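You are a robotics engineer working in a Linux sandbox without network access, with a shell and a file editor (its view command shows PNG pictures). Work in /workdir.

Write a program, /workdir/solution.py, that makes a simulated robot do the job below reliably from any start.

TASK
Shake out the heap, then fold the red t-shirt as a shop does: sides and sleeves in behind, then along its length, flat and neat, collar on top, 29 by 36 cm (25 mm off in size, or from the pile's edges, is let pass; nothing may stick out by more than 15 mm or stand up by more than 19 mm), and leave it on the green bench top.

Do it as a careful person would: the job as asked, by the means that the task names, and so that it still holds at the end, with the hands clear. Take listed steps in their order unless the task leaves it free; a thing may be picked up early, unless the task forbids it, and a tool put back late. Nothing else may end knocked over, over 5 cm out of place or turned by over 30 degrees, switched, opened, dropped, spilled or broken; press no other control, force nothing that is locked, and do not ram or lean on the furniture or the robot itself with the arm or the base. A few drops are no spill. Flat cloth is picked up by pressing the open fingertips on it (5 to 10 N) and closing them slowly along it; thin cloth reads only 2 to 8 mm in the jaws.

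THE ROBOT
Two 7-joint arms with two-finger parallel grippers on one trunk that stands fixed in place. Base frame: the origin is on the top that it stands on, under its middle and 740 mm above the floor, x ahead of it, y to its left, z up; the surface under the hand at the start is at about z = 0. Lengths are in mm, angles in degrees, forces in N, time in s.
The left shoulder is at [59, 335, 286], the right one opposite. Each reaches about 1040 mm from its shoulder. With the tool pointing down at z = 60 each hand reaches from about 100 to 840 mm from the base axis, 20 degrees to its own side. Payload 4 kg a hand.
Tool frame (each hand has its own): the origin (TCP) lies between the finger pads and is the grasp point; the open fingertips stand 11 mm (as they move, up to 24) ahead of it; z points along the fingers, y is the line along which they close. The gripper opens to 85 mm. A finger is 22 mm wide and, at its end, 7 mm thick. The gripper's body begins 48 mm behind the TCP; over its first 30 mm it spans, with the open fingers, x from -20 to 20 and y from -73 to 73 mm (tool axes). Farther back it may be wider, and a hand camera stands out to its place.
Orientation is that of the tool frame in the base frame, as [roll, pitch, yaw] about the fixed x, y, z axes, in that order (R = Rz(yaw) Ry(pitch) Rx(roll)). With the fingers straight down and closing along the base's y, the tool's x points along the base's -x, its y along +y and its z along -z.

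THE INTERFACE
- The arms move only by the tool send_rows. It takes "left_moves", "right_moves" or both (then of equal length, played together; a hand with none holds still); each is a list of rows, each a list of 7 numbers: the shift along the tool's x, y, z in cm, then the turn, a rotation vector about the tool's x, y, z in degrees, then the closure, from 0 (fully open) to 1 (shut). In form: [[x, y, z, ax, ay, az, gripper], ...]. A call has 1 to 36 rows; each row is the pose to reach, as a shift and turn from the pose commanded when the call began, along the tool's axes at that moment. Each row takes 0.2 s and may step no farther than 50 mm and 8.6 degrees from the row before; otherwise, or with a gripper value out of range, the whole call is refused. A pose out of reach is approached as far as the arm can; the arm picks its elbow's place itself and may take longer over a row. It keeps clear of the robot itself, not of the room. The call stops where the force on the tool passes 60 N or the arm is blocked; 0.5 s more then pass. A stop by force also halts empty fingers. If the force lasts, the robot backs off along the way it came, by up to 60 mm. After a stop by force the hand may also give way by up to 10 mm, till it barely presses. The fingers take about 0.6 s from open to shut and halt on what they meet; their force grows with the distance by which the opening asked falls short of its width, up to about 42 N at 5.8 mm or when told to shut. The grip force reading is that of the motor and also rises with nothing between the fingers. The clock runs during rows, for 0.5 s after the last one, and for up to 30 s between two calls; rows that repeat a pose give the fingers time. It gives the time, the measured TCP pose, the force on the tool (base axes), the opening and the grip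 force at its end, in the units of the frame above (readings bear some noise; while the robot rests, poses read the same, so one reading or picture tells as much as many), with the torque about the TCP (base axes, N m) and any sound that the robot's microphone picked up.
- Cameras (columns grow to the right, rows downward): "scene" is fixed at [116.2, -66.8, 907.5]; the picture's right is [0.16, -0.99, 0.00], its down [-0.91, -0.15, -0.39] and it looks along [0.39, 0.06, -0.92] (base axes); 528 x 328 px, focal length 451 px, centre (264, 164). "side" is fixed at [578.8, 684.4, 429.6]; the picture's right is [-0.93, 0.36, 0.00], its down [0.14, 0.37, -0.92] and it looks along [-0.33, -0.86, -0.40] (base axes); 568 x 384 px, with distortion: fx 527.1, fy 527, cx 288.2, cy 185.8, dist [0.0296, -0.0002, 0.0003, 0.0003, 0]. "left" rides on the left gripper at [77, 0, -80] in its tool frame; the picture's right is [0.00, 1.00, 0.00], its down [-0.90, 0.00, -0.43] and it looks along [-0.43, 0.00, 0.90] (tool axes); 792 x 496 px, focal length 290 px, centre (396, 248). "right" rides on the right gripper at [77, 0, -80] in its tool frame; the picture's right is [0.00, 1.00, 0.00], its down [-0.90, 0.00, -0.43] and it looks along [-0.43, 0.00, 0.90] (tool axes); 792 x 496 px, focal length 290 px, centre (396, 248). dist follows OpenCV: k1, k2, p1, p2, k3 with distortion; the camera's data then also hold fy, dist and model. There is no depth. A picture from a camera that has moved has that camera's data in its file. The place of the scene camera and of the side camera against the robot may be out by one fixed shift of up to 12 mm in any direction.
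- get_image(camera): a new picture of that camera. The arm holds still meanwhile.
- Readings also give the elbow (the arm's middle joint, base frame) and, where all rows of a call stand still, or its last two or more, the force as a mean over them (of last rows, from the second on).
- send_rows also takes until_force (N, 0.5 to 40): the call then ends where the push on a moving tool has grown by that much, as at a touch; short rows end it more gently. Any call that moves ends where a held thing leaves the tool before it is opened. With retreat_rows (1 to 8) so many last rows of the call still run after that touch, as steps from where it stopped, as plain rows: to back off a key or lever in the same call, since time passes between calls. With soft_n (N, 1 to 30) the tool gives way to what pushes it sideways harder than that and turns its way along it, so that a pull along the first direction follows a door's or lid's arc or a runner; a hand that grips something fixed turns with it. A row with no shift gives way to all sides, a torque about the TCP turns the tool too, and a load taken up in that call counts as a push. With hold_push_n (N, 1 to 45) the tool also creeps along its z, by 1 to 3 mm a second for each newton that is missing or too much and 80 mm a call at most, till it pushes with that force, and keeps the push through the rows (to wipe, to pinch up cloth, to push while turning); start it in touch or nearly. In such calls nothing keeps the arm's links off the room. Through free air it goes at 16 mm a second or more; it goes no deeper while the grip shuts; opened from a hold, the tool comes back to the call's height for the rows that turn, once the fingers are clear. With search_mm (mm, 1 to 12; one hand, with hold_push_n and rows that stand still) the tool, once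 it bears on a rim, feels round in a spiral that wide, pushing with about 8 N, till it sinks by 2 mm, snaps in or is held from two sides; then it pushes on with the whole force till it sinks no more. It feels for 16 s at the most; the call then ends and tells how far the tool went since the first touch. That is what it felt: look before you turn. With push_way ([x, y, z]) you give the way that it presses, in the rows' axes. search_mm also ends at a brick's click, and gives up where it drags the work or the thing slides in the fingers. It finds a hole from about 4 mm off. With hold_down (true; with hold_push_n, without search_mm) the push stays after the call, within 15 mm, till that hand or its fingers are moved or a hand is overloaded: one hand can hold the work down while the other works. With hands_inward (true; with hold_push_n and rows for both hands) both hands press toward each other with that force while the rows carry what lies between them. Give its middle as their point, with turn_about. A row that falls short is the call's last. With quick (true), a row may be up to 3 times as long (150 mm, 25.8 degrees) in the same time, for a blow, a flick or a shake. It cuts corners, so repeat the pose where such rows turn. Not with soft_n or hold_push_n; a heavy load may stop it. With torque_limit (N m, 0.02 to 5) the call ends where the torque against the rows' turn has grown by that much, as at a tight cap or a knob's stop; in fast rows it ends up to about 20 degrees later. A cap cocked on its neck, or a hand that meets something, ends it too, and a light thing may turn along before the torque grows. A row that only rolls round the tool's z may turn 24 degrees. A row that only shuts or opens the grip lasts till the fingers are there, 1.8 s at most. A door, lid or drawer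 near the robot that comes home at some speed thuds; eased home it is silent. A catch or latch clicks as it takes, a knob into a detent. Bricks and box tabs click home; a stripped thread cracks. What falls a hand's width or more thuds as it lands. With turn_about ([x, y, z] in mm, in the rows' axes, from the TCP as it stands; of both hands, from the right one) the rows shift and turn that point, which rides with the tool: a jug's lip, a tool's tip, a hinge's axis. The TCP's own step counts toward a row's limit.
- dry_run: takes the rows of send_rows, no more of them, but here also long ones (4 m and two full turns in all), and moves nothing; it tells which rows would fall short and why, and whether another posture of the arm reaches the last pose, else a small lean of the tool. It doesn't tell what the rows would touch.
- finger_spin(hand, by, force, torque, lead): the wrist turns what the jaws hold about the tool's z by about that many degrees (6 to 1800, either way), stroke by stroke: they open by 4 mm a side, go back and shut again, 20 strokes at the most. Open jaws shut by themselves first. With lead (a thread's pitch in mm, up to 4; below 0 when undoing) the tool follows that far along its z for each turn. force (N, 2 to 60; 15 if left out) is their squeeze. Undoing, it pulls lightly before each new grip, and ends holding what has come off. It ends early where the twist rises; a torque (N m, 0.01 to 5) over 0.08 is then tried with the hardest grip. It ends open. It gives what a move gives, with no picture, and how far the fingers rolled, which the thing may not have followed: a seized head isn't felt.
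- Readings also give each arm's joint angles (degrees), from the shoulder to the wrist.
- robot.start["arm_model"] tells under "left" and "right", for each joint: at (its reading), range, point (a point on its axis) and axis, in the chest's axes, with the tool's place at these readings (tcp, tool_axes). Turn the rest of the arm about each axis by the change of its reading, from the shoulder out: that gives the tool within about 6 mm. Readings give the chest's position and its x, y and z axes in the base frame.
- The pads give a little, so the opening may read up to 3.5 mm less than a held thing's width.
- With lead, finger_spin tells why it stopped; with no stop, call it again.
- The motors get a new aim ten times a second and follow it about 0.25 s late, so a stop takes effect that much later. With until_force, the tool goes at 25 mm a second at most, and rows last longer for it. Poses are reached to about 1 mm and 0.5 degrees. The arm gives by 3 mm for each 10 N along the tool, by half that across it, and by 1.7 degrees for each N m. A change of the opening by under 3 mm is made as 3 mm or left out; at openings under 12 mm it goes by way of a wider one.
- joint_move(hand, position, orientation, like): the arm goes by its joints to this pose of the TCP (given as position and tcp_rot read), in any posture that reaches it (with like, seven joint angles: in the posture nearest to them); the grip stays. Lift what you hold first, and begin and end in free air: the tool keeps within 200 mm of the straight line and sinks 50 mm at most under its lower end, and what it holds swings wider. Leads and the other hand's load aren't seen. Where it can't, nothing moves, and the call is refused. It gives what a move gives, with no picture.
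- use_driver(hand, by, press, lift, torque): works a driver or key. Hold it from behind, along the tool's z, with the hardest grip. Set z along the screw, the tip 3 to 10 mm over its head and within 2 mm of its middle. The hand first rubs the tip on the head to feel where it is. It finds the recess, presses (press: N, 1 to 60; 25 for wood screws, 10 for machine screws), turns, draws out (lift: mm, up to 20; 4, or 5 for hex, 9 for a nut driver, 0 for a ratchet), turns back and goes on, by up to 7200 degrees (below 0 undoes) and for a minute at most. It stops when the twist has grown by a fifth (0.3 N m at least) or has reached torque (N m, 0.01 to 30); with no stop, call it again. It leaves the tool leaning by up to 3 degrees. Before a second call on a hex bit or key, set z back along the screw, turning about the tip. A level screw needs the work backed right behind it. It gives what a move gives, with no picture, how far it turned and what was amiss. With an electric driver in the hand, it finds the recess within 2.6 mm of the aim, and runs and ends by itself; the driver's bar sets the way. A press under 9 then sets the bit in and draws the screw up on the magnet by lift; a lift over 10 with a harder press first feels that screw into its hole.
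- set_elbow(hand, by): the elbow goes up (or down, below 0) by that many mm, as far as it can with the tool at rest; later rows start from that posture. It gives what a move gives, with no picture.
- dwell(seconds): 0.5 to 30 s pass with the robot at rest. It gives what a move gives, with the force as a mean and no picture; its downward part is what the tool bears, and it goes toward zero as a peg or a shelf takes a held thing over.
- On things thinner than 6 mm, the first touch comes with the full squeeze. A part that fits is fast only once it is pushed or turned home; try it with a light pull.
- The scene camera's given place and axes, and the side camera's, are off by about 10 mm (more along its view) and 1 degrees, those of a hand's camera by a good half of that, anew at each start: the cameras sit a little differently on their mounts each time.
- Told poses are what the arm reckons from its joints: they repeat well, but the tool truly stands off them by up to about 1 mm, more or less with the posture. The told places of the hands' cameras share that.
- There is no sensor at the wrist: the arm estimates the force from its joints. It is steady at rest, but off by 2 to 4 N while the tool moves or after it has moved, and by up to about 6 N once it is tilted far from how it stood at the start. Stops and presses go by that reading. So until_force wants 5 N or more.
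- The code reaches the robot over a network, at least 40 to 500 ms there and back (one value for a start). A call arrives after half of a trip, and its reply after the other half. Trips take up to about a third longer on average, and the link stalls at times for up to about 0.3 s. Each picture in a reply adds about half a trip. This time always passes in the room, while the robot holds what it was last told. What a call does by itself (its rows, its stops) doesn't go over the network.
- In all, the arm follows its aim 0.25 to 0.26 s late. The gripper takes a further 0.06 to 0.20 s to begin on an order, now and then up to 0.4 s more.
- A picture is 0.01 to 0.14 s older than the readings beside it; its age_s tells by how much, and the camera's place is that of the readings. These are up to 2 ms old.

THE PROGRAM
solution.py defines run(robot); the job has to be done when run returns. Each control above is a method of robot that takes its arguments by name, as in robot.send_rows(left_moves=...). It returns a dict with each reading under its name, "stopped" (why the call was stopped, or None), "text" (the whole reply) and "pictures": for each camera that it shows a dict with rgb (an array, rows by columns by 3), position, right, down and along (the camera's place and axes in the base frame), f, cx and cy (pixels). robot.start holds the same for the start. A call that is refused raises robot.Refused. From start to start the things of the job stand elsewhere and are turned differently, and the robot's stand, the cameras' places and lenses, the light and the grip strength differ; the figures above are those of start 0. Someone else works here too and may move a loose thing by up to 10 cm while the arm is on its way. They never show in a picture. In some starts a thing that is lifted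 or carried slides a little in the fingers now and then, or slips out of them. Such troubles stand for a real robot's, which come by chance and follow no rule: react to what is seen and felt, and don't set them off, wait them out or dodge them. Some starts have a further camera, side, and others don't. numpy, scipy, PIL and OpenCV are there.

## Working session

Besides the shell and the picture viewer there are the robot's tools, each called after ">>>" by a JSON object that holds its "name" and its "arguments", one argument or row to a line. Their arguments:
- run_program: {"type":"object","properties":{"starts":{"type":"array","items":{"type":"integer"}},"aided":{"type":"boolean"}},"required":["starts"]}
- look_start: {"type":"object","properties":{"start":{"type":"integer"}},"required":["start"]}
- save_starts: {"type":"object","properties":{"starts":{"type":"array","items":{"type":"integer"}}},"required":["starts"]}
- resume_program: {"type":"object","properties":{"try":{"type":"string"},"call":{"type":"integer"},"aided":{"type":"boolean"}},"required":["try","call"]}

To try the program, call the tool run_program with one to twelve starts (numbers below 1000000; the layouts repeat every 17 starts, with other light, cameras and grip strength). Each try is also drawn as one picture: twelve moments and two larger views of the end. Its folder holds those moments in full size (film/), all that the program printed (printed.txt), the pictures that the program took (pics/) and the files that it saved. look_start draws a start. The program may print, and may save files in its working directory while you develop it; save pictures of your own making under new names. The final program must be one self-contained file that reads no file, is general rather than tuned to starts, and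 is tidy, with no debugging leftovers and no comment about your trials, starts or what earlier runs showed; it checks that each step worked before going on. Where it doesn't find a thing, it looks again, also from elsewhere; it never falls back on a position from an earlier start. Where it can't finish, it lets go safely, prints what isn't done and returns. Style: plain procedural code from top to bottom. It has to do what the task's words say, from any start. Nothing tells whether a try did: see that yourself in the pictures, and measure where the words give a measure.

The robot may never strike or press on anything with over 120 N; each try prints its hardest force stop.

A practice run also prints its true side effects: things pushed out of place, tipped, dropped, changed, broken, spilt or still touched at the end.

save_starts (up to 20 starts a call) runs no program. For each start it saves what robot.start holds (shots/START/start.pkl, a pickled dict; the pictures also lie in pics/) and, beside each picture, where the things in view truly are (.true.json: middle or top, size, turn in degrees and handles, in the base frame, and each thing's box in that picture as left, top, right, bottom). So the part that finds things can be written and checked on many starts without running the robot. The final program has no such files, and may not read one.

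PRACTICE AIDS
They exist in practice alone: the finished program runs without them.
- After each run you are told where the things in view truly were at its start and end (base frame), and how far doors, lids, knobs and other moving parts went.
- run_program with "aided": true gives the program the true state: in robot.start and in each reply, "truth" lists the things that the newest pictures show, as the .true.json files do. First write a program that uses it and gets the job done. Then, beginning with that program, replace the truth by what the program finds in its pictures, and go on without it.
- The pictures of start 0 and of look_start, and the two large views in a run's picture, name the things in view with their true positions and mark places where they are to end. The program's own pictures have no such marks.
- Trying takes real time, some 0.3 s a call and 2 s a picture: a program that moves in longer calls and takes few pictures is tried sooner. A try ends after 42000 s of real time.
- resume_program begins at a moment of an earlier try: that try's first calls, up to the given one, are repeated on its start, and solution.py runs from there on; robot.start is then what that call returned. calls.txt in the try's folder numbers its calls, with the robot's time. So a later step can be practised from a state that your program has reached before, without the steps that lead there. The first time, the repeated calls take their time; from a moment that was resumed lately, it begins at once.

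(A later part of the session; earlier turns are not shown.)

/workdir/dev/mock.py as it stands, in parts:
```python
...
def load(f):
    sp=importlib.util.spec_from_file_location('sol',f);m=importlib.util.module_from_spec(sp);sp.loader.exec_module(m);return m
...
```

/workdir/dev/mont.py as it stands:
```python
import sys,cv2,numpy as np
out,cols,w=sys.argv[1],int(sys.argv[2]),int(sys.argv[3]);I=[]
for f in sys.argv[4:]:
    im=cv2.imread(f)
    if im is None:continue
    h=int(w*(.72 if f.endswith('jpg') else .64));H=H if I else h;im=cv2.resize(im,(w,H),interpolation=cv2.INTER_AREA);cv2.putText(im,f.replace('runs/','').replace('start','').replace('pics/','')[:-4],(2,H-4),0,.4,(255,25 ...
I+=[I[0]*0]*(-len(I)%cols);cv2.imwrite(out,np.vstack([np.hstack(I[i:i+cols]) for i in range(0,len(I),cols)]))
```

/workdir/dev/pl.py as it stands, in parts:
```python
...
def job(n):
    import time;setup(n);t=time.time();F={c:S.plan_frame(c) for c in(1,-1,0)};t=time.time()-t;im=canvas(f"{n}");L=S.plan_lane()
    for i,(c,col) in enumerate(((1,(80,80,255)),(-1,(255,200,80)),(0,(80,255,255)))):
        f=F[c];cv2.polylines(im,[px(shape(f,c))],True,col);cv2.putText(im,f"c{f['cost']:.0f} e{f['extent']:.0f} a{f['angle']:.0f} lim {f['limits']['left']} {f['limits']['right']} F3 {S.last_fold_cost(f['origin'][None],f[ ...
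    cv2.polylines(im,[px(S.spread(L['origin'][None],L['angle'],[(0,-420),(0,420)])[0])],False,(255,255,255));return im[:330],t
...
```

View /workdir/v/a.png

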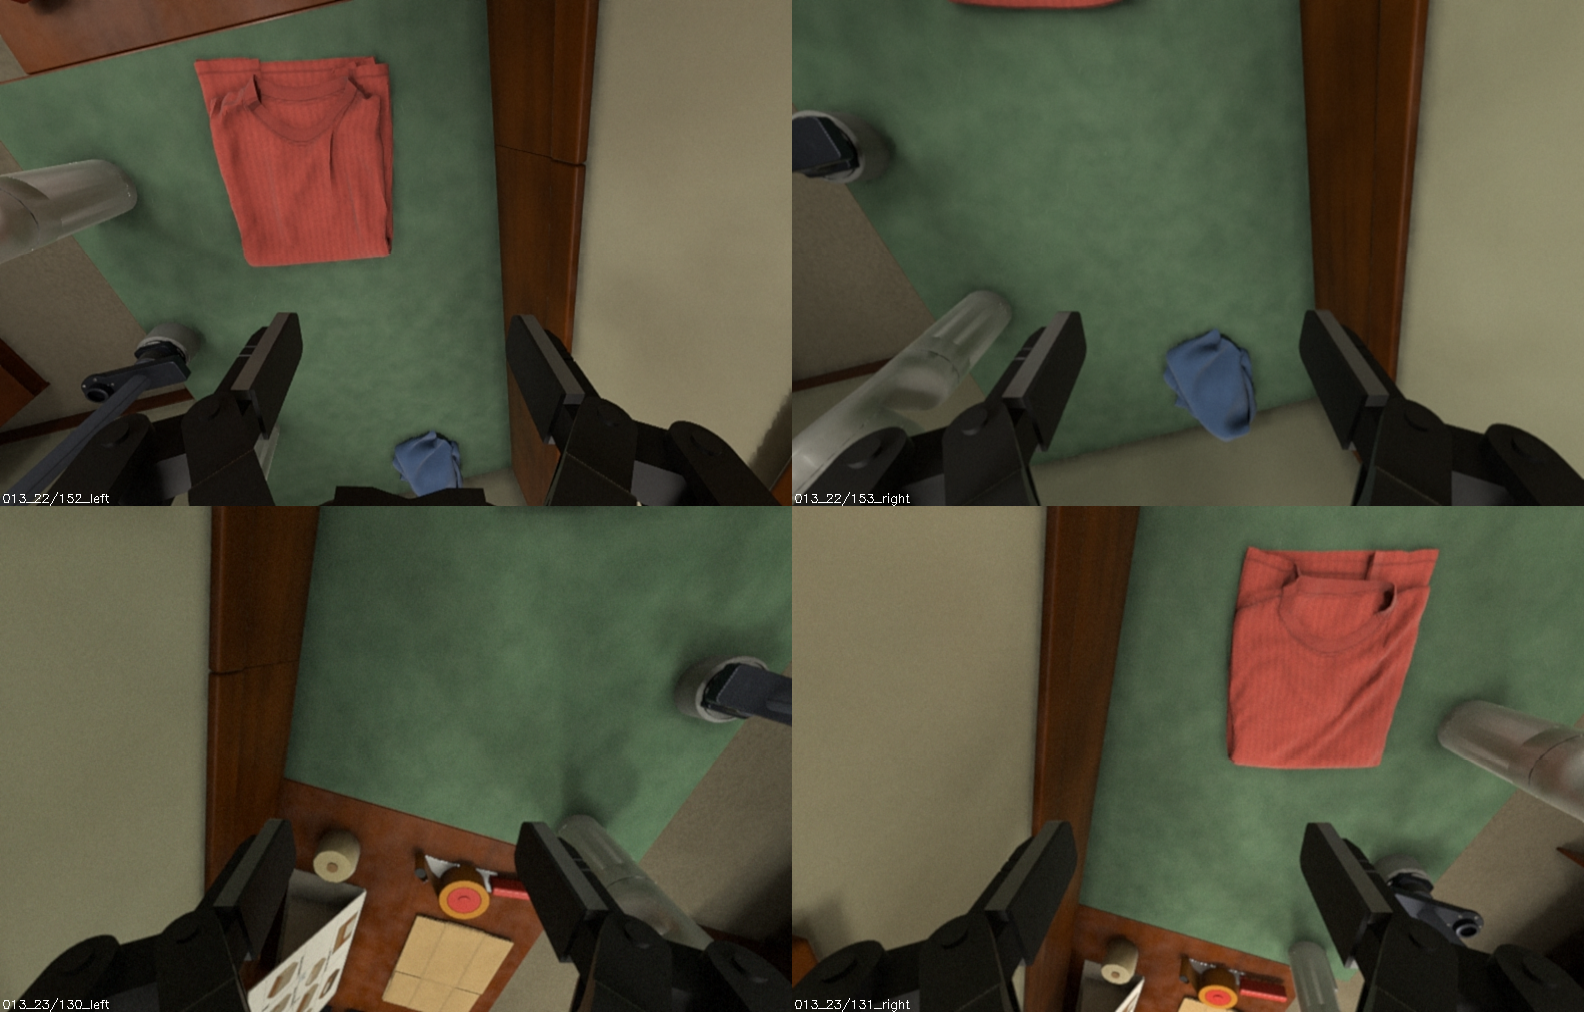

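```bash
cd /workdir; grep -E '^#|=====|TROUBLE|chord|risk [1-9]|^elbow|stretch' runs/013_start17/log.txt | cut -c1-170 | sed 's/ clock//;s/ miss [0-4] */ /'; python3 dev/mont.py v/a.png 4 400 runs/013_start17/s*.jpg
```

```text
#survey:526 rows 30 6.9 dt 6.9 real -0 
#survey:531 rows 11 10.3 dt 3.4 real 18 
#survey:531 rows 22 17.1 dt 6.8 real 39 
#survey:531 rows 11 21.7 dt 4.6 real 26 
===== None 21.7
#travel:828 rows 12 39.0 dt 17.3 real 115 
#reach_for:898 rows 4 41.5 dt 2.5 real 12 
#pinch:932 rows 14 47.6 dt 6.1 real 395 
#carry:817 rows 21 53.0 dt 5.4 real 288 
#carry:817 rows 10 56.7 dt 3.7 real 164 {'quick': True} 
#carry:817 rows 22 62.9 dt 6.2 real 308 
#reach_for:898 rows 17 68.0 dt 5.1 real 241 
#pinch:932 rows 12 74.5 dt 6.5 real 303 
chord 338 False
#shake_out:1072 rows 9 78.1 dt 3.6 real 181 
#shake_out:1073 rows 3 80.5 dt 2.4 real 87 
#carry:817 rows 26 87.5 dt 7.0 real 245 
#carry:817 rows 10 90.4 dt 2.9 real 88 {'quick': True} 
#carry:817 rows 18 95.7 dt 5.3 real 180 
#reach_for:898 rows 7 99.0 dt 3.3 real 124 
#pinch:932 rows 12 104.8 dt 5.8 real 223 
chord 602 True
#carry:817 rows 15 108.8 dt 4.0 real 160 
#carry:817 rows 1 110.1 dt 1.3 real 55 
stretch 622 1.6
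#carry:817 rows 1 112.1 dt 2.0 real 79 
stretch 652 0.9
#carry:817 rows 1 113.2 dt 1.1 real 44 
stretch 682 2.2
#carry:817 rows 1 114.4 dt 1.2 real 47 
stretch 712 4.4
#carry:817 rows 1 115.7 dt 1.3 real 48 
stretch 742 3.7
#carry:817 rows 1 116.9 dt 1.2 real 42 
stretch 772 3.4
#carry:817 rows 1 118.1 dt 1.2 real 38 
stretch 802 5.7
#carry:817 rows 1 119.3 dt 1.2 real 37 
stretch 832 8.3
#carry:817 rows 1 120.4 dt 1.1 real 38 
#carry:817 rows 10 124.1 dt 3.7 real 100 {'quick': True} 
#shake_out:1069 rows 32 131.7 dt 7.6 real 203 
#travel:828 rows 12 135.9 dt 4.2 real 12 
elbow right [-30, 20, -32, 56, 12, 100, 87] [-14, 18, -4, 57, 1, 99, 94] 138.2
===== 0 138.2
choose 1 of 4 risk 13 rows 71 left room 8 row 45 at [711, 281, 455, -90, 42, 0, 0]; right room 8 row 45 at [711, -145, 455, 90, 42, 0, 0]
choose 27 of 108 risk 13 rows 71 left room 8 row 45 at [711, 281, 455, -90, 42, 0, 0]; right room 8 row 45 at [711, -145, 455, 90, 42, 0, 0]
#reach_for:898 rows 14 150.1 dt 14.2 real 46 
#pinch:932 rows 12 161.1 dt 11.0 real 289 
#carry:817 rows 17 165.7 dt 4.6 real 150 
#carry:817 rows 10 168.7 dt 3.0 real 64 {'quick': True} 
#carry:817 rows 1 170.6 dt 1.9 real 42 
stretch 446 -0.3
#carry:817 rows 1 171.9 dt 1.3 real 32 
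stretch 476 1.3
#carry:817 rows 1 173.2 dt 1.3 real 32 
stretch 506 0.6
#carry:817 rows 1 174.4 dt 1.2 real 26 
stretch 536 2.1
#carry:817 rows 1 175.9 dt 1.5 real 34 
stretch 566 0.3
#carry:817 rows 1 177.4 dt 1.5 real 35 
stretch 596 3.8
#carry:817 rows 1 178.5 dt 1.1 real 33 
stretch 626 12.1
#hang_by_side:1124 rows 31 185.8 dt 7.3 real 185 
#travel:828 rows 10 189.6 dt 3.8 real 10 
elbow left [-10, 18, -26, 57, 9, 99, 77] [-10, 18, -26, 58, 9, 99, 77] 190.9
===== 0 190.9
choose 1 of 4 risk 13 rows 57 left room 8 row 31 at [711, 360, 455, -90, 42, 0, 0]; right room 8 row 31 at [711, -225, 455, 90, 42, 0, 0]
choose 27 of 108 risk 13 rows 57 left room 8 row 31 at [711, 360, 455, -90, 42, 0, 0]; right room 8 row 31 at [711, -225, 455, 90, 42, 0, 0]
#reach_for:898 rows 8 201.6 dt 12.0 real 37 
#pinch:932 rows 12 207.5 dt 5.9 real 98 
#carry:817 rows 14 212.1 dt 4.6 real 98 
#carry:817 rows 10 215.0 dt 2.9 real 55 {'quick': True} 
#hang_by_side:1124 rows 31 222.5 dt 7.5 real 171 
#travel:828 rows 10 225.8 dt 3.3 real 13 
elbow left [-10, 19, -28, 57, 10, 100, 77] [-10, 19, -28, 56, 10, 100, 77] 227.0
===== 0 227.0
choose 1 of 4 risk 13 rows 57 left room 8 row 31 at [711, 365, 455, -90, 42, 0, 0]; right room 8 row 31 at [711, -229, 455, 90, 42, 0, 0]
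choose 27 of 108 risk 13 rows 57 left room 8 row 31 at [711, 365, 455, -90, 42, 0, 0]; right room 8 row 31 at [711, -229, 455, 90, 42, 0, 0]
#reach_for:898 rows 8 236.2 dt 10.4 real 34 
#pinch:932 rows 12 246.8 dt 10.6 real 274 
#carry:817 rows 14 250.6 dt 3.8 real 246 
#carry:817 rows 10 253.6 dt 3.0 real 139 {'quick': True} 
#hang_by_side:1124 rows 31 261.0 dt 7.4 real 352 
#travel:828 rows 10 264.9 dt 3.9 real 38 
elbow left [-13, 20, -32, 56, 12, 100, 75] [6, 17, 0, 58, 0, 100, 84] 267.2
===== 0 267.2
#reach_for:898 rows 8 274.0 dt 9.1 real 37 
#pinch:932 rows 12 294.3 dt 20.3 real 603 
#carry:817 rows 15 298.3 dt 4.0 real 127 
#carry:817 rows 10 301.6 dt 3.3 real 83 {'quick': True} 
#carry:817 rows 1 302.8 dt 1.2 real 32 
stretch 521 1.4
#carry:817 rows 1 303.9 dt 1.1 real 31 
stretch 551 0.7
#carry:817 rows 1 305.1 dt 1.2 real 32 
stretch 581 2.1
#carry:817 rows 1 306.3 dt 1.2 real 30 
stretch 611 6.5
risk 1 right room 13 row 7 at [706, -367, 465, 99, 0, 0, 0]
#hang_by_side:1124 rows 33 314.0 dt 7.7 real 165 
```

View /workdir/v/a.png

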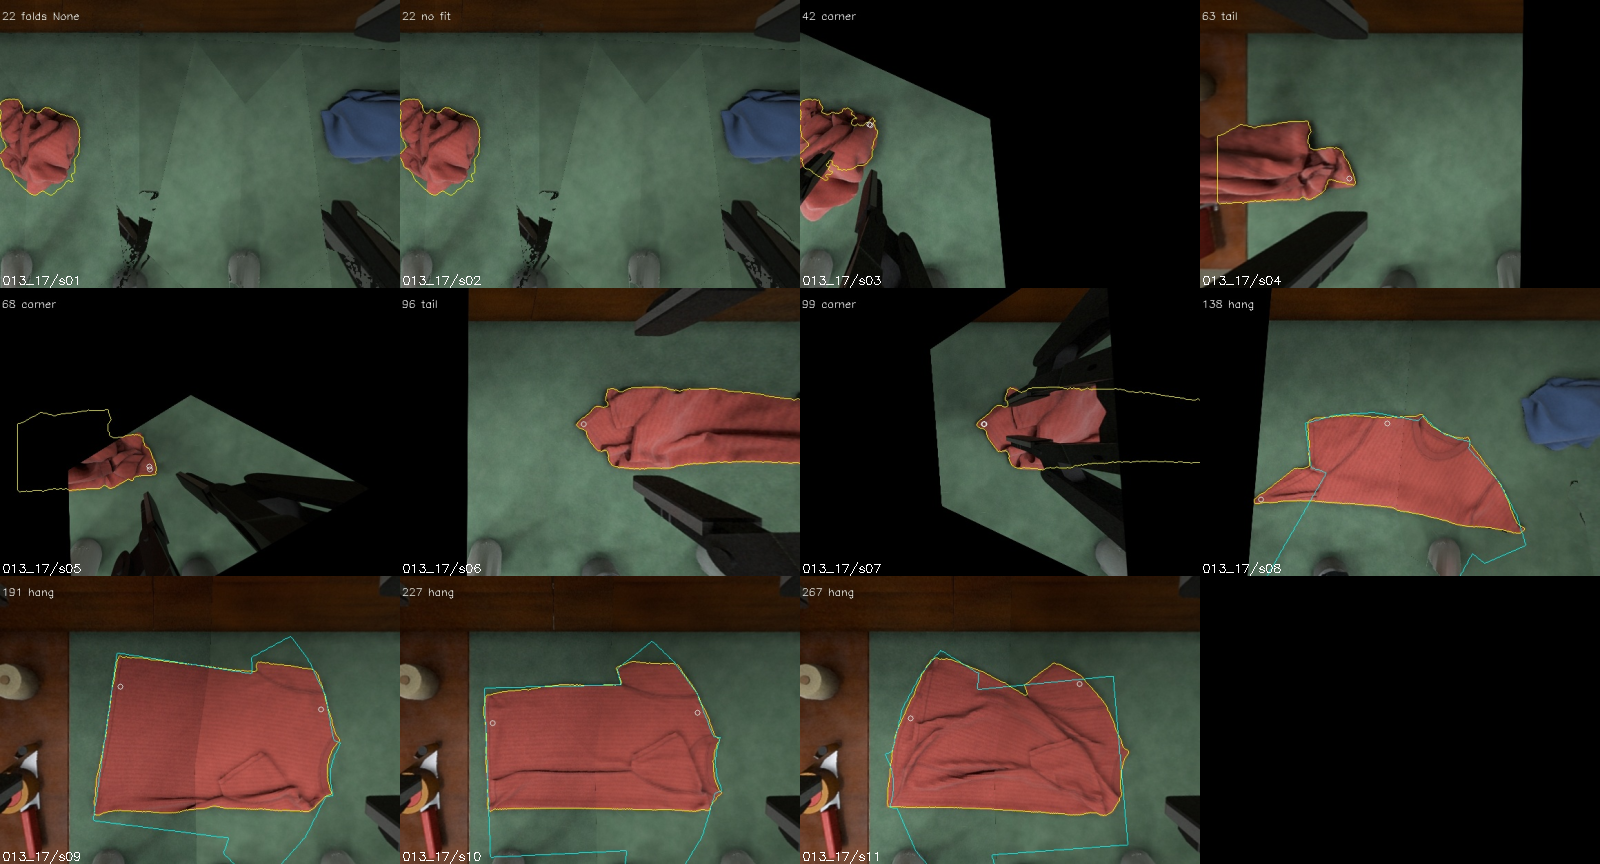

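```bash
cd /workdir; sed -n 60,106p runs/013_start17/calls.txt | cut -c1-150; for s in 17 22 23 26 29 30; do echo "## $s"; grep -A3 '^#pinch' runs/013_start$s/log.txt | grep -E '^#|^    [lr] ' | sed -E 's/ F / /; s/ q .*//; s/#pinch:932 //; s/ real.*//' | tr '\n' ' ' | sed 's/rows/\nrows/g; s/  */ /g'; echo; done
```

```text
60 177.4 s send_rows
61 178.5 s send_rows
62 185.8 s send_rows
63 189.6 s send_rows
64 190.9 s set_elbow
65 191.3 s get_image
66 192.1 s get_image
67 193.0 s get_image
68 193.8 s get_image
69 201.6 s send_rows
70 202.1 s get_image
71 202.7 s get_image
72 207.5 s send_rows
73 212.1 s send_rows
74 215.0 s send_rows
75 222.5 s send_rows
76 225.8 s send_rows
77 227.0 s set_elbow
78 227.5 s get_image
79 228.2 s get_image
80 229.0 s get_image
81 229.7 s get_image
82 236.2 s send_rows
83 236.8 s get_image
84 237.5 s get_image
85 246.8 s send_rows
86 250.6 s send_rows
87 253.6 s send_rows
88 261.0 s send_rows
89 264.9 s send_rows
90 267.2 s set_elbow
91 267.7 s get_image
92 268.4 s get_image
93 269.2 s get_image
94 269.9 s get_image
95 274.0 s send_rows
96 274.4 s get_image
97 275.1 s get_image
98 294.3 s send_rows
99 298.3 s send_rows
100 301.6 s send_rows
101 302.8 s send_rows
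102 303.9 s send_rows
103 305.1 s send_rows
104 306.3 s send_rows
105 314.0 s send_rows
## 17

rows 14 clock 47.6 dt 6.1 l [473, 175, 19, -25, 0, 0, 0] [0.3, -0.2, 1.6] w 7.6 #carry:817 
rows 21 clock 53.0 dt 5.4 
rows 12 clock 74.5 dt 6.5 r [310, 145, 17, 32, 0, 0, 0] [0.8, -0.5, -1.9] w 3.6 
rows 12 clock 104.8 dt 5.8 l [442, 44, 17, 95, 0, 0, 0] [0.0, 1.1, -0.9] w 3.2 
rows 12 clock 161.1 dt 11.0 l [220, 201, 16, -14, 0, -5, 1] [1.6, -0.1, -0.6] w 3.6 r [442, -163, 16, 76, 0, 0, 0] [1.0, -1.5, -2.7] w 3.2 
rows 12 clock 207.5 dt 5.9 l [582, 298, 16, -52, 0, 0, 0] [0.0, 0.3, -0.5] w 3.2 r [515, -284, 16, 128, 0, 0, 0] [-0.5, -1.9, -1.1] w 3.2 
rows 12 clock 246.8 dt 10.6 l [475, 378, 16, -42, 0, 0, 0] [-0.3, -0.3, -1.7] w 2.5 r [505, -216, 16, 48, 0, 0, 0] [-0.7, 0.1, -1.9] w 3.6 
rows 12 clock 294.3 dt 20.3 l [490, 327, 16, -79, 0, 0, 0] [-0.5, 1.3, -0.3] w 2.9 r [590, -164, 16, 101, 0, 0, 0] [0.0, -1.4, -2.4] w 3.2 
## 22

rows 14 clock 43.9 dt 6.0 l [446, 238, 19, -27, 0, 0, 0] [1.3, 1.6, 2.3] w 6.6 #carry:817 
rows 22 clock 49.3 dt 5.4 
rows 12 clock 72.0 dt 9.9 r [356, 149, 17, -103, 0, 0, 0] [-1.2, -0.5, 0.8] w 4.5 
rows 12 clock 111.5 dt 14.7 l [473, 64, 17, 106, 0, 0, 0] [0.9, 0.7, -0.4] w 3.5 
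rows 12 clock 149.4 dt 5.7 l [251, 232, 16, 124, 0, 3, -4] [1.1, 0.9, 0.2] w 3.8 r [587, -257, 16, 124, 0, 0, 0] [-0.3, -0.5, -0.5] w 3.5 
rows 12 clock 183.0 dt 5.7 l [605, 278, 16, 73, 0, 0, 0] [0.7, 0.7, -0.5] w 3.5 r [432, -294, 16, 73, 0, 0, 0] [0.1, -0.5, 0.8] w 3.1 
rows 12 clock 211.7 dt 5.6 l [573, 369, 16, 79, 0, 0, 0] [-0.3, 0.9, -0.9] w 3.1 r [459, -222, 16, 79, 0, 0, 0] [-0.4, 1.0, 0.3] w 3.8 
rows 12 clock 243.6 dt 5.4 l [619, 327, 16, 77, 0, 2, 8] [0.4, 0.8, 1.2] w 2.8 r [623, -176, 16, 77, 0, 2, 9] [-0.6, 0.9, 0.9] w 3.1 
rows 12 clock 280.1 dt 5.6 l [182, -195, 18, -14, 0, -3, -14] [0.4, 1.4, -0.7] w 2.4 r [375, -248, 18, 166, 0, 3, 14] [-0.4, 0.6, 1.0] w 3.1 
## 23

rows 14 clock 49.1 dt 10.1 l [555, 374, 19, -103, 0, 0, 0] [-0.3, 0.4, 0.1] w 3.1 #carry:817 
rows 24 clock 55.4 dt 6.3 
rows 12 clock 73.0 dt 4.9 r [466, -231, 17, -34, 0, 0, 0] [-0.2, 1.2, -0.8] w 4.1 
rows 12 clock 114.6 dt 10.4 l [490, -62, 16, -114, 0, 0, 0] [0.1, -0.6, 1.7] w 3.6 r [249, -598, 16, -114, 0, 0, 0] [0.2, 0.6, -1.1] w 3.6 
rows 12 clock 151.6 dt 9.9 l [347, 232, 16, -72, 0, 0, 0] [-0.9, -0.8, -0.6] w 3.1 r [526, -339, 16, -72, 0, 0, 0] [0.5, 1.3, -1.6] w 3.6 
rows 12 clock 179.7 dt 4.3 l [557, 103, 16, -76, 0, -1, 4] [-0.8, 1.6, 0.6] w 3.6 r [575, -381, 16, -76, 0, -2, 9] [0.1, 1.5, -0.5] w 2.4 
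rows 12 clock 210.4 dt 9.0 l [317, 186, 18, 15, 0, -1, 0] [-0.1, 0.6, -0.2] w 2.9 r [115, 135, 18, 15, 0, 0, 0] [0.1, -0.7, -0.2] w 3.6 
## 26

rows 14 clock 44.9 dt 9.7 l [490, 218, 19, 23, 0, 0, 0] [-0.7, -0.2, -1.9] w 7.6 #carry:817 
rows 23 clock 50.9 dt 6.0 
rows 12 clock 72.6 dt 9.7 r [423, -58, 17, -37, 0, 0, 0] [-1.0, 1.0, 0.1] w 7.2 
rows 12 clock 107.4 dt 9.9 l [308, -149, 17, -45, 0, 0, 0] [-1.0, -0.4, -1.2] w 3.6 
rows 12 clock 135.9 dt 5.0 r [352, 15, 17, 40, 0, 0, 0] [-1.3, -0.9, -0.3] w 7.2 
rows 14 clock 181.6 dt 9.9 r [237, 176, 19, -55, 0, 0, 0] [-0.4, -2.2, 0.6] w 6.0 #carry:817 
rows 26 clock 187.7 dt 6.1 
rows 12 clock 207.3 dt 9.1 l [524, 108, 17, 68, 0, 0, 0] [-0.4, -0.6, -1.2] w 6.4 
rows 12 clock 243.6 dt 9.4 r [299, -70, 17, 54, 0, 0, 0] [1.2, -1.0, 0.3] w 3.6 
rows 12 clock 285.6 dt 9.5 l [577, -93, 16, -136, 0, 0, 0] [-2.4, -1.2, -2.9] w 3.6 r [155, -495, 16, -91, 0, 0, -7] [0.3, 0.7, -0.4] w 4.4 
## 29

rows 14 clock 49.1 dt 5.9 l [509, 596, 19, 88, 0, 0, 0] [2.1, 2.3, 3.0] w 4.3 #carry:817 
rows 27 clock 55.7 dt 6.6 
rows 13 clock 85.9 dt 15.1 r [442, 348, 17, -75, 0, -2, 8] [0.0, -0.2, -1.6] w 3.1 
rows 14 clock 132.3 dt 5.8 l [367, 164, 19, 59, 0, 0, 0] [-3.0, -1.0, 0.1] w 7.2 #carry:817 
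rows 24 clock 138.0 dt 5.7 
rows 12 clock 158.3 dt 7.5 r [396, 257, 17, -56, 0, 0, 0] [-0.9, -1.8, -1.3] w 3.6 
rows 14 clock 210.9 dt 11.0 l [369, 234, 19, 30, 0, 0, 0] [-1.3, 0.9, -0.8] w 5.5 #carry:817 
rows 21 clock 216.2 dt 5.3 
rows 12 clock 234.6 dt 5.3 r [351, 4, 17, -104, 0, 0, 0] [0.0, -1.6, -0.9] w 4.1 
rows 14 clock 288.0 dt 15.1 l [567, 130, 19, -34, 0, 0, 0] [-2.2, 1.3, -2.1] w 3.6 #carry:817 
rows 19 clock 293.6 dt 5.6 
rows 12 clock 317.6 dt 10.6 r [493, 15, 17, -34, 0, 0, 0] [-0.1, -1.4, -2.7] w 3.1 
## 30

rows 14 clock 39.0 dt 4.6 l [487, 169, 19, -15, 0, 0, 0] [1.6, -0.8, 0.1] w 7.5 #carry:817 
rows 21 clock 43.9 dt 4.9 
rows 12 clock 61.5 dt 5.5 r [346, 122, 17, -104, 0, 0, 0] [-0.7, -2.4, -2.7] w 3.2 
rows 12 clock 89.7 dt 4.6 l [474, 35, 17, 61, 0, 0, 0] [0.9, 1.2, -1.9] w 3.5 
```

```bash
cd /workdir; for r in 009 010; do grep -h '^#pinch' runs/${r}_*/log.txt | awk '{printf "%s/%s ", $3,$7}'; echo; done; grep -n "def pinch" -A26 dev/src_wave2/d_hands.py | cut -c1-150; ls runs/013_start17 | head -30; grep -h '^#' runs/013_*/log.txt | grep -v pinch | awk '$7>($3*0.2+4.5){print $1,$3,$7,$9}' | head -40 | tr '\n' ';'
```

```text
15/6.2 13/5.7 13/18.7 13/24.3 13/10.6 15/5.2 13/4.6 13/5.2 13/9.2 15/5.2 13/4.6 13/10.7 15/5.1 13/6.2 13/4.4 13/6.0 13/5.1 13/14.7 15/9.9 15/4.5 13/4.5 14/4.3 15/6.3 13/4.5 14/4.1 15/6.3 13/9.8 13/5.0 15/10.6 13/10.6 13/6.1 15/5.1 13/9.8 13/10.0 13/10.0 13/10.0 13/11.2 
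14/9.3 12/4.1 12/9.5 12/9.7 12/4.8 12/8.5 12/8.2 14/10.5 12/5.4 12/9.8 12/9.8 12/4.7 12/9.3 14/4.7 12/4.4 12/8.9 12/13.9 12/9.4 12/3.9 12/8.6 14/10.7 12/5.4 14/4.8 12/5.0 12/4.7 12/19.3 12/10.1 12/9.0 12/8.6 14/4.9 12/5.2 12/10.5 12/13.6 14/15.0 12/9.9 12/19.3 14/5.2 12/9.8 12/9.8 12/9.0 14/9.6 12/3.9 12/10.1 
106:def pinch(spots, height=0.0, sweep=(0, 0)):
107-    """Press the open fingertips on the cloth, close them slowly along it and lift a little.
108-
109-    With sweep, the finger on that side stays in place and the other one does all the gathering.
110-    """
111-    for attempt in range(3):
112-        opening, z = JAWS + 12 * attempt, height - 1.5 * attempt
113-        ends = {hand: spot + np.multiply(sweep, (JAWS - 9) / 2) for hand, spot in spots.items()}
114-
115-        def way(width, lift, rows=1):
116-            return dict({hand: pose(at(end - np.multiply(sweep, max(width - 9, 0) / 2), z + lift), opening=width)
117-                         for hand, end in ends.items()}, rows=rows)
118-
119-        closing = [way(width, 0) for width in (*np.linspace(opening, 9, 5)[1:], 0)]
120-        move(way(opening, 20, 1 + attempt), way(opening, 0, 2), *closing, way(0, 1.5), way(0, 16, 2))
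121-        spots = {hand: spot for hand, spot in spots.items() if not holds(hand)}
122-        if not spots:
123-            return
124-    raise Trouble("the fingers caught no cloth")
125-
126-
127-def shake(*hands):
128-    tops = {hand: place_of(hand) for hand in hands}
129-    carry(*[dict({hand: pose(top - [0, 0, dip]) for hand, top in tops.items()}, speed=600)
130-            for dip in (110, 0, 110, 0, 0, 0)], quick=True)
131-
132-
calls.txt
film
film.png
log.txt
pics
printed.txt
s01.jpg
s02.jpg
s03.jpg
s04.jpg
s05.jpg
s06.jpg
s07.jpg
s08.jpg
s09.jpg
s10.jpg
s11.jpg
solution.py
#travel:828 12 17.3 115;#reach_for:898 14 14.2 46;#reach_for:898 8 12.0 37;#reach_for:898 8 10.4 34;#reach_for:898 8 9.1 37;#travel:828 13 16.2 103;#reach_for:898 8 8.1 35;#reach_for:898 15 16.8 68;#travel:828 12 15.6 114;#reach_for:898 8 6.6 27;#reach_for:898 8 7.0 21;#reach_for:898 15 8.7 30;#travel:828 12 15.6 110;#reach_for:898 11 9.2 27;#travel:828 14 16.9 107;#travel:828 24 10.8 47;#travel:828 24 12.2 34;#travel:828 24 10.9 44;#travel:828 13 15.7 93;
```

```bash
cd /workdir; grep -n -A42 '^chord 597' runs/013_start30/log.txt | grep -v '    T ' | cut -c1-220; python3 dev/mont.py v/a.png 4 400 runs/013_start30/film/*.png 2>&1 | tail -1; ls runs/013_start30/film
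```

```text
82:chord 597 True
83-choose 1 of 4 risk 22 rows 48 left short 9 row 47 at [43, 148, 110, 102, 38, 0, 0] q [155, 11, 70, 141, -14, 43, -175]; left joint 7 0 row 38 at [92, 159, 23, 102, 0, 0, 0]; left room 2 row 44 at [43, 148, 8, 102, 38,
84-#carry:817 rows 14 clock 94.0 dt 4.3 real 157 miss 2  
85-    l [490, 186, 590, 102, 0, 0, 0] F [0.7, -0.5, -2.6] w 3.5 q [36, 8, 24, 46, -6, 101, -117]
86-    r [583, -394, 590, -78, 0, 0, 0] F [-2.3, 0.3, -0.6] w 3.2 q [0, 17, 16, 36, -8, 100, -68]
88-#carry:817 rows 1 clock 94.8 dt 0.8 real 28 miss 2  
89-    l [487, 200, 590, 102, 0, 0, 0] F [0.1, -1.9, -2.1] w 3.5 q [35, 7, 24, 47, -6, 102, -116]
90-    r [586, -409, 590, -78, 0, 0, 0] F [-2.8, -1.4, -0.4] w 3.2 q [-1, 17, 16, 36, -8, 99, -66]
92-stretch 617 -0.3
93-#carry:817 rows 1 clock 95.6 dt 0.8 real 28 miss 2  
94-    l [484, 215, 590, 102, 0, 0, 0] F [1.1, -1.9, -2.1] w 3.5 q [35, 6, 25, 48, -4, 101, -114]
95-    r [589, -423, 590, -78, 0, 0, 0] F [-2.1, -1.9, -0.5] w 3.2 q [-3, 17, 16, 36, -8, 98, -65]
97-stretch 647 -0.7
98-#carry:817 rows 1 clock 96.5 dt 0.9 real 31 miss 2  
99-    l [480, 230, 590, 102, 0, 0, 0] F [1.0, -1.1, -1.5] w 3.5 q [34, 5, 25, 49, -4, 101, -113]
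100-    r [592, -438, 590, -78, 0, 0, 0] F [-0.9, -0.9, 0.0] w 3.2 q [-4, 17, 16, 36, -9, 98, -63]
102-stretch 677 -0.8
103-#carry:817 rows 1 clock 98.2 dt 1.7 real 58 miss 2  
104-    l [477, 244, 590, 102, 0, 0, 0] F [1.9, -1.4, -2.0] w 3.5 q [33, 4, 25, 50, -3, 102, -111]
105-    r [595, -453, 590, -78, 0, 0, 0] F [-0.8, -1.2, -0.9] w 3.2 q [-5, 17, 17, 36, -8, 96, -62]
107-stretch 707 -0.6
108-#carry:817 rows 1 clock 99.1 dt 0.9 real 32 miss 2  
109-    l [474, 259, 590, 102, 0, 0, 0] F [0.8, -1.9, -2.8] w 3.5 q [32, 3, 26, 51, -2, 101, -110]
110-    r [598, -467, 590, -78, 0, 0, 0] F [-1.0, -0.7, -0.2] w 3.2 q [-7, 18, 17, 35, -9, 96, -60]
112-stretch 737 0.1
113-#carry:817 rows 1 clock 100.0 dt 0.9 real 29 miss 2  
114-    l [471, 274, 590, 102, 0, 0, 0] F [0.1, -3.3, -2.1] w 3.5 q [32, 2, 26, 51, -2, 102, -108]
115-    r [602, -482, 590, -78, 0, 0, 0] F [-2.6, 0.8, -0.2] w 3.2 q [-8, 18, 17, 36, -9, 95, -58]
117-stretch 767 3.2
118-risk 0 right room 14 row 0 at [605, -497, 590, -78, 0, 0, 0]
119-#carry:817 rows 1 clock 100.8 dt 0.8 real 25 miss 2  
120-    l [468, 288, 590, 102, 0, 0, 0] F [0.9, -2.8, -1.0] w 3.5 q [30, 2, 27, 52, -2, 102, -106]
121-    r [605, -497, 590, -78, 0, 0, 0] F [-2.2, 1.7, 0.4] w 3.2 q [-9, 18, 18, 36, -10, 94, -58]
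123-stretch 797 3.6
124-risk 3 right room 11 row 0 at [608, -512, 590, -78, 0, 0, 0]
00_0s.png
01_14s.png
02_33s.png
03_47s.png
04_61s.png
05_83s.png
06_90s.png
07_100s.png
08_115s.png
09_128s.png
10_135s.png
11_144s.png
```

```bash
cd /workdir; grep -A75 '^chord 597' runs/013_start30/log.txt | tail -34 | grep -v '    T ' | cut -c1-220; echo; grep -B12 -A14 'TROUBLE' runs/013_start29/log.txt | grep -v '    T ' | cut -c1-220 | head -60
```

```text
risk 3 right room 11 row 0 at [608, -512, 590, -78, 0, 0, 0]
#carry:817 rows 1 clock 101.6 dt 0.8 real 24 miss 3  
    l [465, 303, 590, 102, 0, 0, 0] F [1.5, -5.2, -2.0] w 3.5 q [30, 1, 27, 52, -1, 102, -105]
    r [608, -512, 590, -78, 0, 0, 0] F [-2.4, 2.8, 0.2] w 3.2 q [-11, 19, 18, 36, -10, 93, -56]
stretch 827 7.2
#carry:817 rows 1 clock 102.6 dt 1.0 real 29 miss 2  
    l [471, 274, 590, 102, 0, 0, 0] F [0.0, -1.7, -1.2] w 3.5 q [31, 2, 26, 51, -2, 102, -108]
    r [602, -482, 590, -78, 0, 0, 0] F [-1.8, 0.5, -1.2] w 3.2 q [-8, 18, 17, 36, -9, 95, -59]
risk 8 right short 12 row 2 at [602, -482, 480, -78, 0, 0, 0] q [-6, 11, 18, 66, -12, 74, -55]
#carry:817 rows 6 clock 106.9 dt 4.3 real 152 miss 2 {'quick': True} 
    l [471, 274, 590, 102, 0, 0, 0] F [1.6, -0.5, -2.1] w 3.5 q [29, 2, 23, 51, -2, 102, -108]
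    r [602, -482, 590, -78, 0, 0, 0] F [-2.2, 0.4, -0.1] w 3.2 q [-8, 18, 17, 36, -9, 95, -59]
risk 23 left short 9 row 33 at [33, 193, 110, 102, 38, 0, 0] q [161, 17, 75, 141, -16, 51, -175]; left joint 7 0 row 24 at [82, 204, 24, 102, 0, 0, 0]; left room 0 row 30 at [33, 193, 8, 102, 38, 0, 0]
#shake_out:1069 rows 34 clock 114.7 dt 7.8 real 266 miss 3  
    l [33, 193, 110, 102, 38, 0, 0] F [-0.6, -1.3, -1.4] w 38.0 q [158, 18, 72, 141, -16, 51, -176]
    r [198, -581, 110, -78, 38, 0, 0] F [-1.6, -1.2, -1.8] w 37.7 q [-47, 14, 17, 131, -7, 36, -9]
choose 4 of 16 risk 5 rows 26 left short 5 row 2 at [78, 183, 146, 83, 43, 0, 0] q [154, -7, 68, 141, 7, 51, -175]; left joint 7 0 row 2 at [78, 183, 146, 83, 43, 0, 0]
risk 5 left short 5 row 2 at [78, 183, 146, 83, 43, 0, 0] q [154, -7, 68, 141, 7, 51, -175]; left joint 7 0 row 2 at [78, 183, 146, 83, 43, 0, 0]
#travel:828 rows 26 clock 115.8 dt 1.1 real 14 miss 517  
    l [53, 188, 136, 93, 85, 2, 0] F [-1.4, 0.0, -1.9] w 40.9 q [158, 8, 74, 141, -8, 50, -171]
    r [221, -561, 143, -78, 85, 0, 0] F [-2.8, -2.3, -1.1] w 40.9 q [-41, 10, 16, 129, -4, 42, -18]
TROUBLE an arm fell short
#let_go:988 rows 6 clock 117.1 dt 1.3 real 5 miss 67  
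    l [53, 189, 132, 94, 50, 1, 0] F [1.5, 0.3, -1.2] w 59.2 q [161, 7, 75, 141, -6, 51, -174]
    r [221, -561, 144, -78, 50, 0, 0] F [-2.4, -3.1, -1.8] w 58.9 q [-41, 9, 17, 128, -4, 44, -18]
choose 4 of 16 risk 4 rows 24 left short 4 row 0 at [68, 185, 143, 87, 51, 1, 0] q [154, -2, 67, 141, 2, 51, -175]; left joint 7 0 row 0 at [68, 185, 143, 87, 51, 1, 0]
risk 4 left short 4 row 0 at [68, 185, 144, 87, 51, 1, 0] q [153, -2, 67, 141, 2, 51, -175]; left joint 7 0 row 0 at [68, 185, 144, 87, 51, 1, 0]
#travel:828 rows 24 clock 118.5 dt 1.4 real 5 miss 514  

#shake_out:1073 rows 3 clock 91.8 dt 2.3 real 78 miss 2  
    l [400, 330, 254, 40, 70, 0, 0] F [-1.5, -0.9, -1.5] w 70.3 q [4, 7, 5, 106, -1, 67, -39]
#carry:817 rows 30 clock 98.8 dt 7.0 real 243 miss 2  
    l [440, 590, 360, 90, 85, 0, 0] F [-1.5, -1.3, -0.6] w 83.3 q [-19, 21, 24, 70, -8, 91, -48]
    r [320, 340, 850, 69, 0, 0, 0] F [0.4, -3.4, -2.3] w 2.9 q [88, 22, 50, 33, -41, 46, 14]
#carry:817 rows 10 clock 101.8 dt 3.0 real 85 miss 1 {'quick': True} 
    r [320, 340, 850, 69, 0, 0, 0] F [1.1, -2.8, -1.3] w 2.9 q [90, 21, 52, 34, -42, 46, 15]
risk 104 right room -90 row 17 at [320, -280, 400, 11, 0, 0, 0]
TROUBLE the way is not free
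choose 0 of 4 risk 0 rows 13 
#travel:828 rows 13 clock 105.4 dt 3.6 real 109 miss 2  
    l [440, 590, 420, 90, 85, 0, 0] F [0.4, 0.1, -1.2] w 83.3 q [-20, 20, 25, 60, -9, 99, -48]
    r [320, 0, 420, 69, 0, 0, 0] F [0.3, -1.4, -1.4] w 2.9 q [87, 19, 57, 65, -16, 103, 33]
choose 0 of 4 risk 0 rows 8 
#travel:828 rows 8 clock 108.0 dt 2.6 real 104 miss 4  
    l [440, 590, 360, 90, 85, 0, 0] F [-2.8, -0.2, 1.6] w 83.3 q [-19, 20, 24, 71, -8, 90, -48]
    r [320, 0, 80, 52, 0, 0, 0] F [-1.3, 0.0, -0.1] w 2.9 q [84, 37, 49, 110, -36, 50, 35]
#let_go:988 rows 7 clock 110.6 dt 2.6 real 90 miss 3  
    l [440, 590, 380, 90, 50, 0, 0] F [-2.2, 0.6, -0.3] w 50.4 q [-20, 21, 25, 65, -9, 96, -48]
    r [320, 0, 200, 52, 50, 0, 0] F [1.1, -1.5, -0.4] w 49.9 q [91, 27, 57, 100, -24, 67, 26]
--
#shake_out:1073 rows 3 clock 163.0 dt 1.6 real 44 miss 0  
    l [400, 369, 254, 40, 70, 0, 0] F [-0.1, -0.7, 1.3] w 70.1 q [13, 7, 22, 107, -3, 67, -30]
#carry:817 rows 28 clock 170.4 dt 7.4 real 204 miss 2  
    l [440, 590, 360, 90, 85, 0, 0] F [-2.2, 1.0, -0.3] w 83.3 q [-10, 22, 38, 71, -14, 91, -44]
    r [320, 340, 850, 69, 0, 0, 0] F [1.1, -0.9, -1.1] w 3.1 q [91, 22, 54, 34, -43, 46, 15]
#carry:817 rows 10 clock 173.4 dt 3.0 real 69 miss 2 {'quick': True} 
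    r [320, 340, 850, 69, 0, 0, 0] F [1.4, -1.4, -0.2] w 3.1 q [92, 22, 56, 34, -44, 46, 16]
risk 112 right room -98 row 17 at [320, -280, 400, 11, 0, 0, 0]
TROUBLE the way is not free
choose 0 of 4 risk 0 rows 13 
#travel:828 rows 13 clock 177.2 dt 3.8 real 98 miss 1  
    l [440, 590, 420, 90, 85, 0, 0] F [-1.3, 1.2, -1.8] w 83.3 q [-12, 21, 39, 61, -14, 100, -44]
    r [320, 0, 420, 69, 0, 0, 0] F [-0.5, -2.6, -1.7] w 3.1 q [88, 20, 60, 65, -18, 104, 34]
choose 0 of 4 risk 0 rows 8 
#travel:828 rows 8 clock 180.0 dt 2.8 real 90 miss 1  
    l [440, 590, 360, 90, 85, 0, 0] F [-1.2, 2.3, 0.8] w 83.3 q [-10, 22, 40, 71, -14, 92, -43]
    r [320, 0, 80, 52, 0, 0, 0] F [-0.4, -3.0, -0.6] w 3.1 q [85, 38, 51, 109, -38, 51, 37]
#let_go:988 rows 7 clock 182.5 dt 2.5 real 82 miss 1  
    l [440, 590, 380, 90, 50, 0, 0] F [-0.9, 0.9, 1.6] w 49.7 q [-10, 22, 40, 65, -14, 97, -43]
    r [320, 0, 200, 52, 50, 0, 0] F [0.1, -0.8, -0.6] w 50.4 q [92, 28, 60, 100, -26, 67, 27]
```

```bash
cd /workdir; for d in 7_2 4_2 1_2 3_2 14_2 12_2 13_2 7_3 4_3 1_3 3_3 14_3; do echo "### $d: $(grep -v holds loc/o_$d.txt | tr '\n' ';' | cut -c1-250)"; grep -E '^(=====|TROUBLE|chord|edge|strip|pile|shift|joint_move)' loc/$d/log.txt | sed -E 's/ bow.*//; s/ widths.*//; s/joint_move ([lr]).*/JM\1/; s/TROUBLE/!!/; s/===== /=/' | tr '\n' ';' | cut -c1-520; echo; done
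```

```text
### 7_2: Not done: the shirt is not folded.;clock 334 awake 267 compute 18.4 real 338;
=None 20.1;chord 445 True;chord 616 True;!! the way is not free;=0 95.4;chord 598 True;chord 482 True;chord 596 True;!! the way is not free;=0 204.1;chord 681 True;!! the way is not free;=0 258.8;!! no side of the shirt lies open;=0 262.2;chord 578 True;chord 622 True;!! the way is not free;

### 4_2: Not done: the shirt is not folded.;clock 314 awake 260 compute 16.7 real 340;
=None 18.4;chord 338 True;chord 556 True;!! the way is not free;=0 96.4;chord 504 True;chord 570 True;chord 521 True;chord 544 True;!! the way is not free;JMr;=0 242.4;chord 467 True;chord 581 True;!! the way is not free;

### 1_2: Not done: the shirt is not folded.;clock 271 awake 231 compute 13.5 real 215;
=None 18.4;chord 319 True;chord 503 True;chord 500 True;JMl;=0 134.9;chord 554 True;chord 534 True;chord 553 True;chord 477 True;

### 3_2: Not done: dev.;clock 277 awake 155 compute 49.4 real 186;
=None 19.1;chord 498 True;chord 597 True;JMr;=0 118.1;edge [-320, 355];=0 148.3;edge [41, -91];=0 181.4;edge [-4, 53];=0 211.8;edge [-2, 10];=1 230.0;strip [672, 274] [15, 30] [3, 6];shift [81, 175] -6 to [191, 162] -2 10;=1 247.4;strip [672, 273] [16, 13] [4, 2];=2 276.5;pile [380, 441] [3, 4] [15, 3];

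### 14_2: Not done: the shirt is not folded.;clock 311 awake 257 compute 15.1 real 268;
=None 20.1;chord 294 True;chord 535 True;chord 521 True;!! the way is not free;=0 130.1;chord 336 True;chord 547 True;!! the way is not free;=0 210.7;chord 521 True;chord 537 True;chord 528 True;!! the way is not free;

### 12_2: Not done: dev.;clock 207 awake 127 compute 30.6 real 139;
=None 20.3;chord 558 True;chord 589 True;=0 98.9;edge [-357, 386];=0 126.8;edge [-9, -112];=0 155.6;edge [-7, 6];=1 170.7;strip [687, 268] [13, 1] [11, 4];shift [191, 299] -14 to [208, 285] -14 2;=1 185.1;strip [685, 271] [12, 2] [10, 4];=2 207.0;pile [399, 440] [10, 2] [22, 19];

### 13_2: Not done: the shirt is not folded.;clock 302 awake 254 compute 17.3 real 251;
=None 18.0;chord 339 True;chord 630 True;!! the way is not free;=0 99.9;chord 491 True;chord 604 True;!! the way is not free;=0 178.4;chord 546 True;chord 506 True;chord 550 True;chord 518 True;!! the way is not free;

### 7_3: Not done: the shirt is not folded.;clock 360 awake 287 compute 15.9 real 254;
=None 21.4;chord 610 True;chord 580 True;!! the way is not free;=0 102.0;chord 617 True;chord 518 True;chord 568 True;!! the way is not free;=0 211.5;chord 687 True;!! the way is not free;=0 264.3;chord 547 True;chord 504 True;chord 621 True;!! the way is not free;

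### 4_3: Not done: the shirt is not folded.;clock 337 awake 274 compute 14.0 real 201;
=None 20.1;chord 600 True;chord 583 True;!! the way is not free;=0 99.4;chord 580 True;chord 540 True;!! the way is not free;=0 174.1;chord 603 True;chord 623 True;!! the way is not free;=0 250.4;chord 547 True;chord 539 True;chord 567 True;!! the way is not free;

### 1_3: Not done: the shirt is not folded.;clock 309 awake 252 compute 12.5 real 194;
=None 18.4;chord 420 True;chord 504 True;chord 591 True;!! the way is not free;=0 132.4;chord 591 True;chord 593 True;=0 212.1;chord 539 True;chord 528 True;chord 628 True;

### 3_3: Not done: the shirt is not folded.;317.2 left TORN;clock 320 awake 243 compute 16.1 real 218;
=None 18.7;chord 400 True;chord 593 True;!! the way is not free;JMl;=0 107.0;chord 555 True;chord 542 True;!! the way is not free;JMl;=0 193.8;chord 648 True;!! the way is not free;JMl;=0 254.1;chord 568 True;chord 563 True;!! the cloth slipped out;

### 14_3: Not done: the shirt is not folded.;clock 281 awake 227 compute 11.7 real 182;
=None 20.1;chord 488 True;chord 599 True;!! the way is not free;=0 98.3;chord 564 True;chord 566 True;!! the way is not free;=0 177.6;chord 413 True;chord 489 True;chord 554 True;!! the way is not free;
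```

```bash
cd /workdir; sed -i 's/L=S.plan_lane()/L=S.plan_lane("left")/' dev/pl.py; OMP_NUM_THREADS=1 python3 dev/pl.py; python3 - <<'E'
import pickle,json,numpy as np
for n in range(17):
    d=pickle.load(open(f'/workdir/shots/{n}/start.pkl','rb'));t=json.load(open(f'/workdir/shots/{n}/pics/000_scene.true.json'))['things']
    s=[x for x in t if 'shirt' in x['name']]
    print(n,s[0]['centre'] if s else None,np.round(d['left_position']),np.round(d['right_position']),list(d['pictures']))
print(d['arm_model']['left']['range'],d['arm_model']['right']['axis'],d['arm_model']['right']['at'])
E
```

```text
8.743788719177246
0 [428.0, 259.0, 44.0] [513. 177. 243.] [ 532. -245.  245.] ['scene', 'right', 'left', 'side']
1 [516.0, 244.0, 44.0] [495. 330. 286.] [456. -63. 256.] ['scene', 'right', 'left', 'side']
2 [524.0, 241.0, 44.0] [427. 171. 306.] [ 495. -225.  298.] ['scene', 'right', 'left', 'side']
3 [340.0, 359.0, 44.0] [441. 446. 302.] [376.   7. 278.] ['scene', 'right', 'left', 'side']
4 [469.0, 237.0, 44.0] [486. 243. 327.] [ 439. -138.  322.] ['scene', 'right', 'left', 'side']
5 [405.0, 314.0, 44.0] [520. 350. 244.] [ 513. -179.  239.] ['scene', 'right', 'left', 'side']
6 [499.0, 243.0, 44.0] [367.  83. 332.] [ 409. -211.  285.] ['scene', 'right', 'left', 'side']
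7 [523.0, 90.0, 44.0] [456.  64. 250.] [ 402. -223.  340.] ['scene', 'right', 'left', 'side']
8 [459.0, 247.0, 44.0] [494. 225. 241.] [ 436. -147.  314.] ['scene', 'right', 'left', 'side']
9 [419.0, 195.0, 44.0] [430. 162. 303.] [ 503. -297.  291.] ['scene', 'right', 'left', 'side']
10 [454.0, 181.0, 44.0] [428. 168. 339.] [ 468. -275.  245.] ['scene', 'right', 'left', 'side']
11 [526.0, 229.0, 44.0] [431. 161. 262.] [ 435. -147.  302.] ['scene', 'right', 'left', 'side']
12 [522.0, 673.0, 44.0] [428. 582. 258.] [376.  18. 245.] ['scene', 'right', 'left', 'side']
13 [425.0, 228.0, 44.0] [418. 190. 332.] [ 496. -224.  248.] ['scene', 'right', 'left', 'side']
14 [456.0, 147.0, 44.0] [481. 253. 269.] [ 354. -128.  340.] ['scene', 'right', 'left', 'side']
15 [414.0, 177.0, 44.0] [443. 123. 324.] [ 475. -264.  230.] ['scene', 'right', 'left', 'side']
16 [415.0, 226.0, 44.0] [419. 189. 266.] [ 516. -170.  235.] ['scene', 'right', 'left', 'side']
[[-175.0, 175.0], [-126.0, 126.0], [-175.0, 175.0], [2.0, 145.0], [-175.0, 175.0], [-117.0, 117.0], [-175.0, 175.0]] [[0.0, 0.0, 1.0], [0.107, 0.9943, 0.0], [-0.5469, 0.0589, -0.8351], [-0.4802, 0.795, 0.3705], [-0.7431, -0.5932, 0.3097], [-0.624, 0.7814, -0.0004], [0.0006, 0.001, 1.0]] [-6.14, 33.37, -42.35, 83.52, 22.96, 72.02, 141.41]
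```

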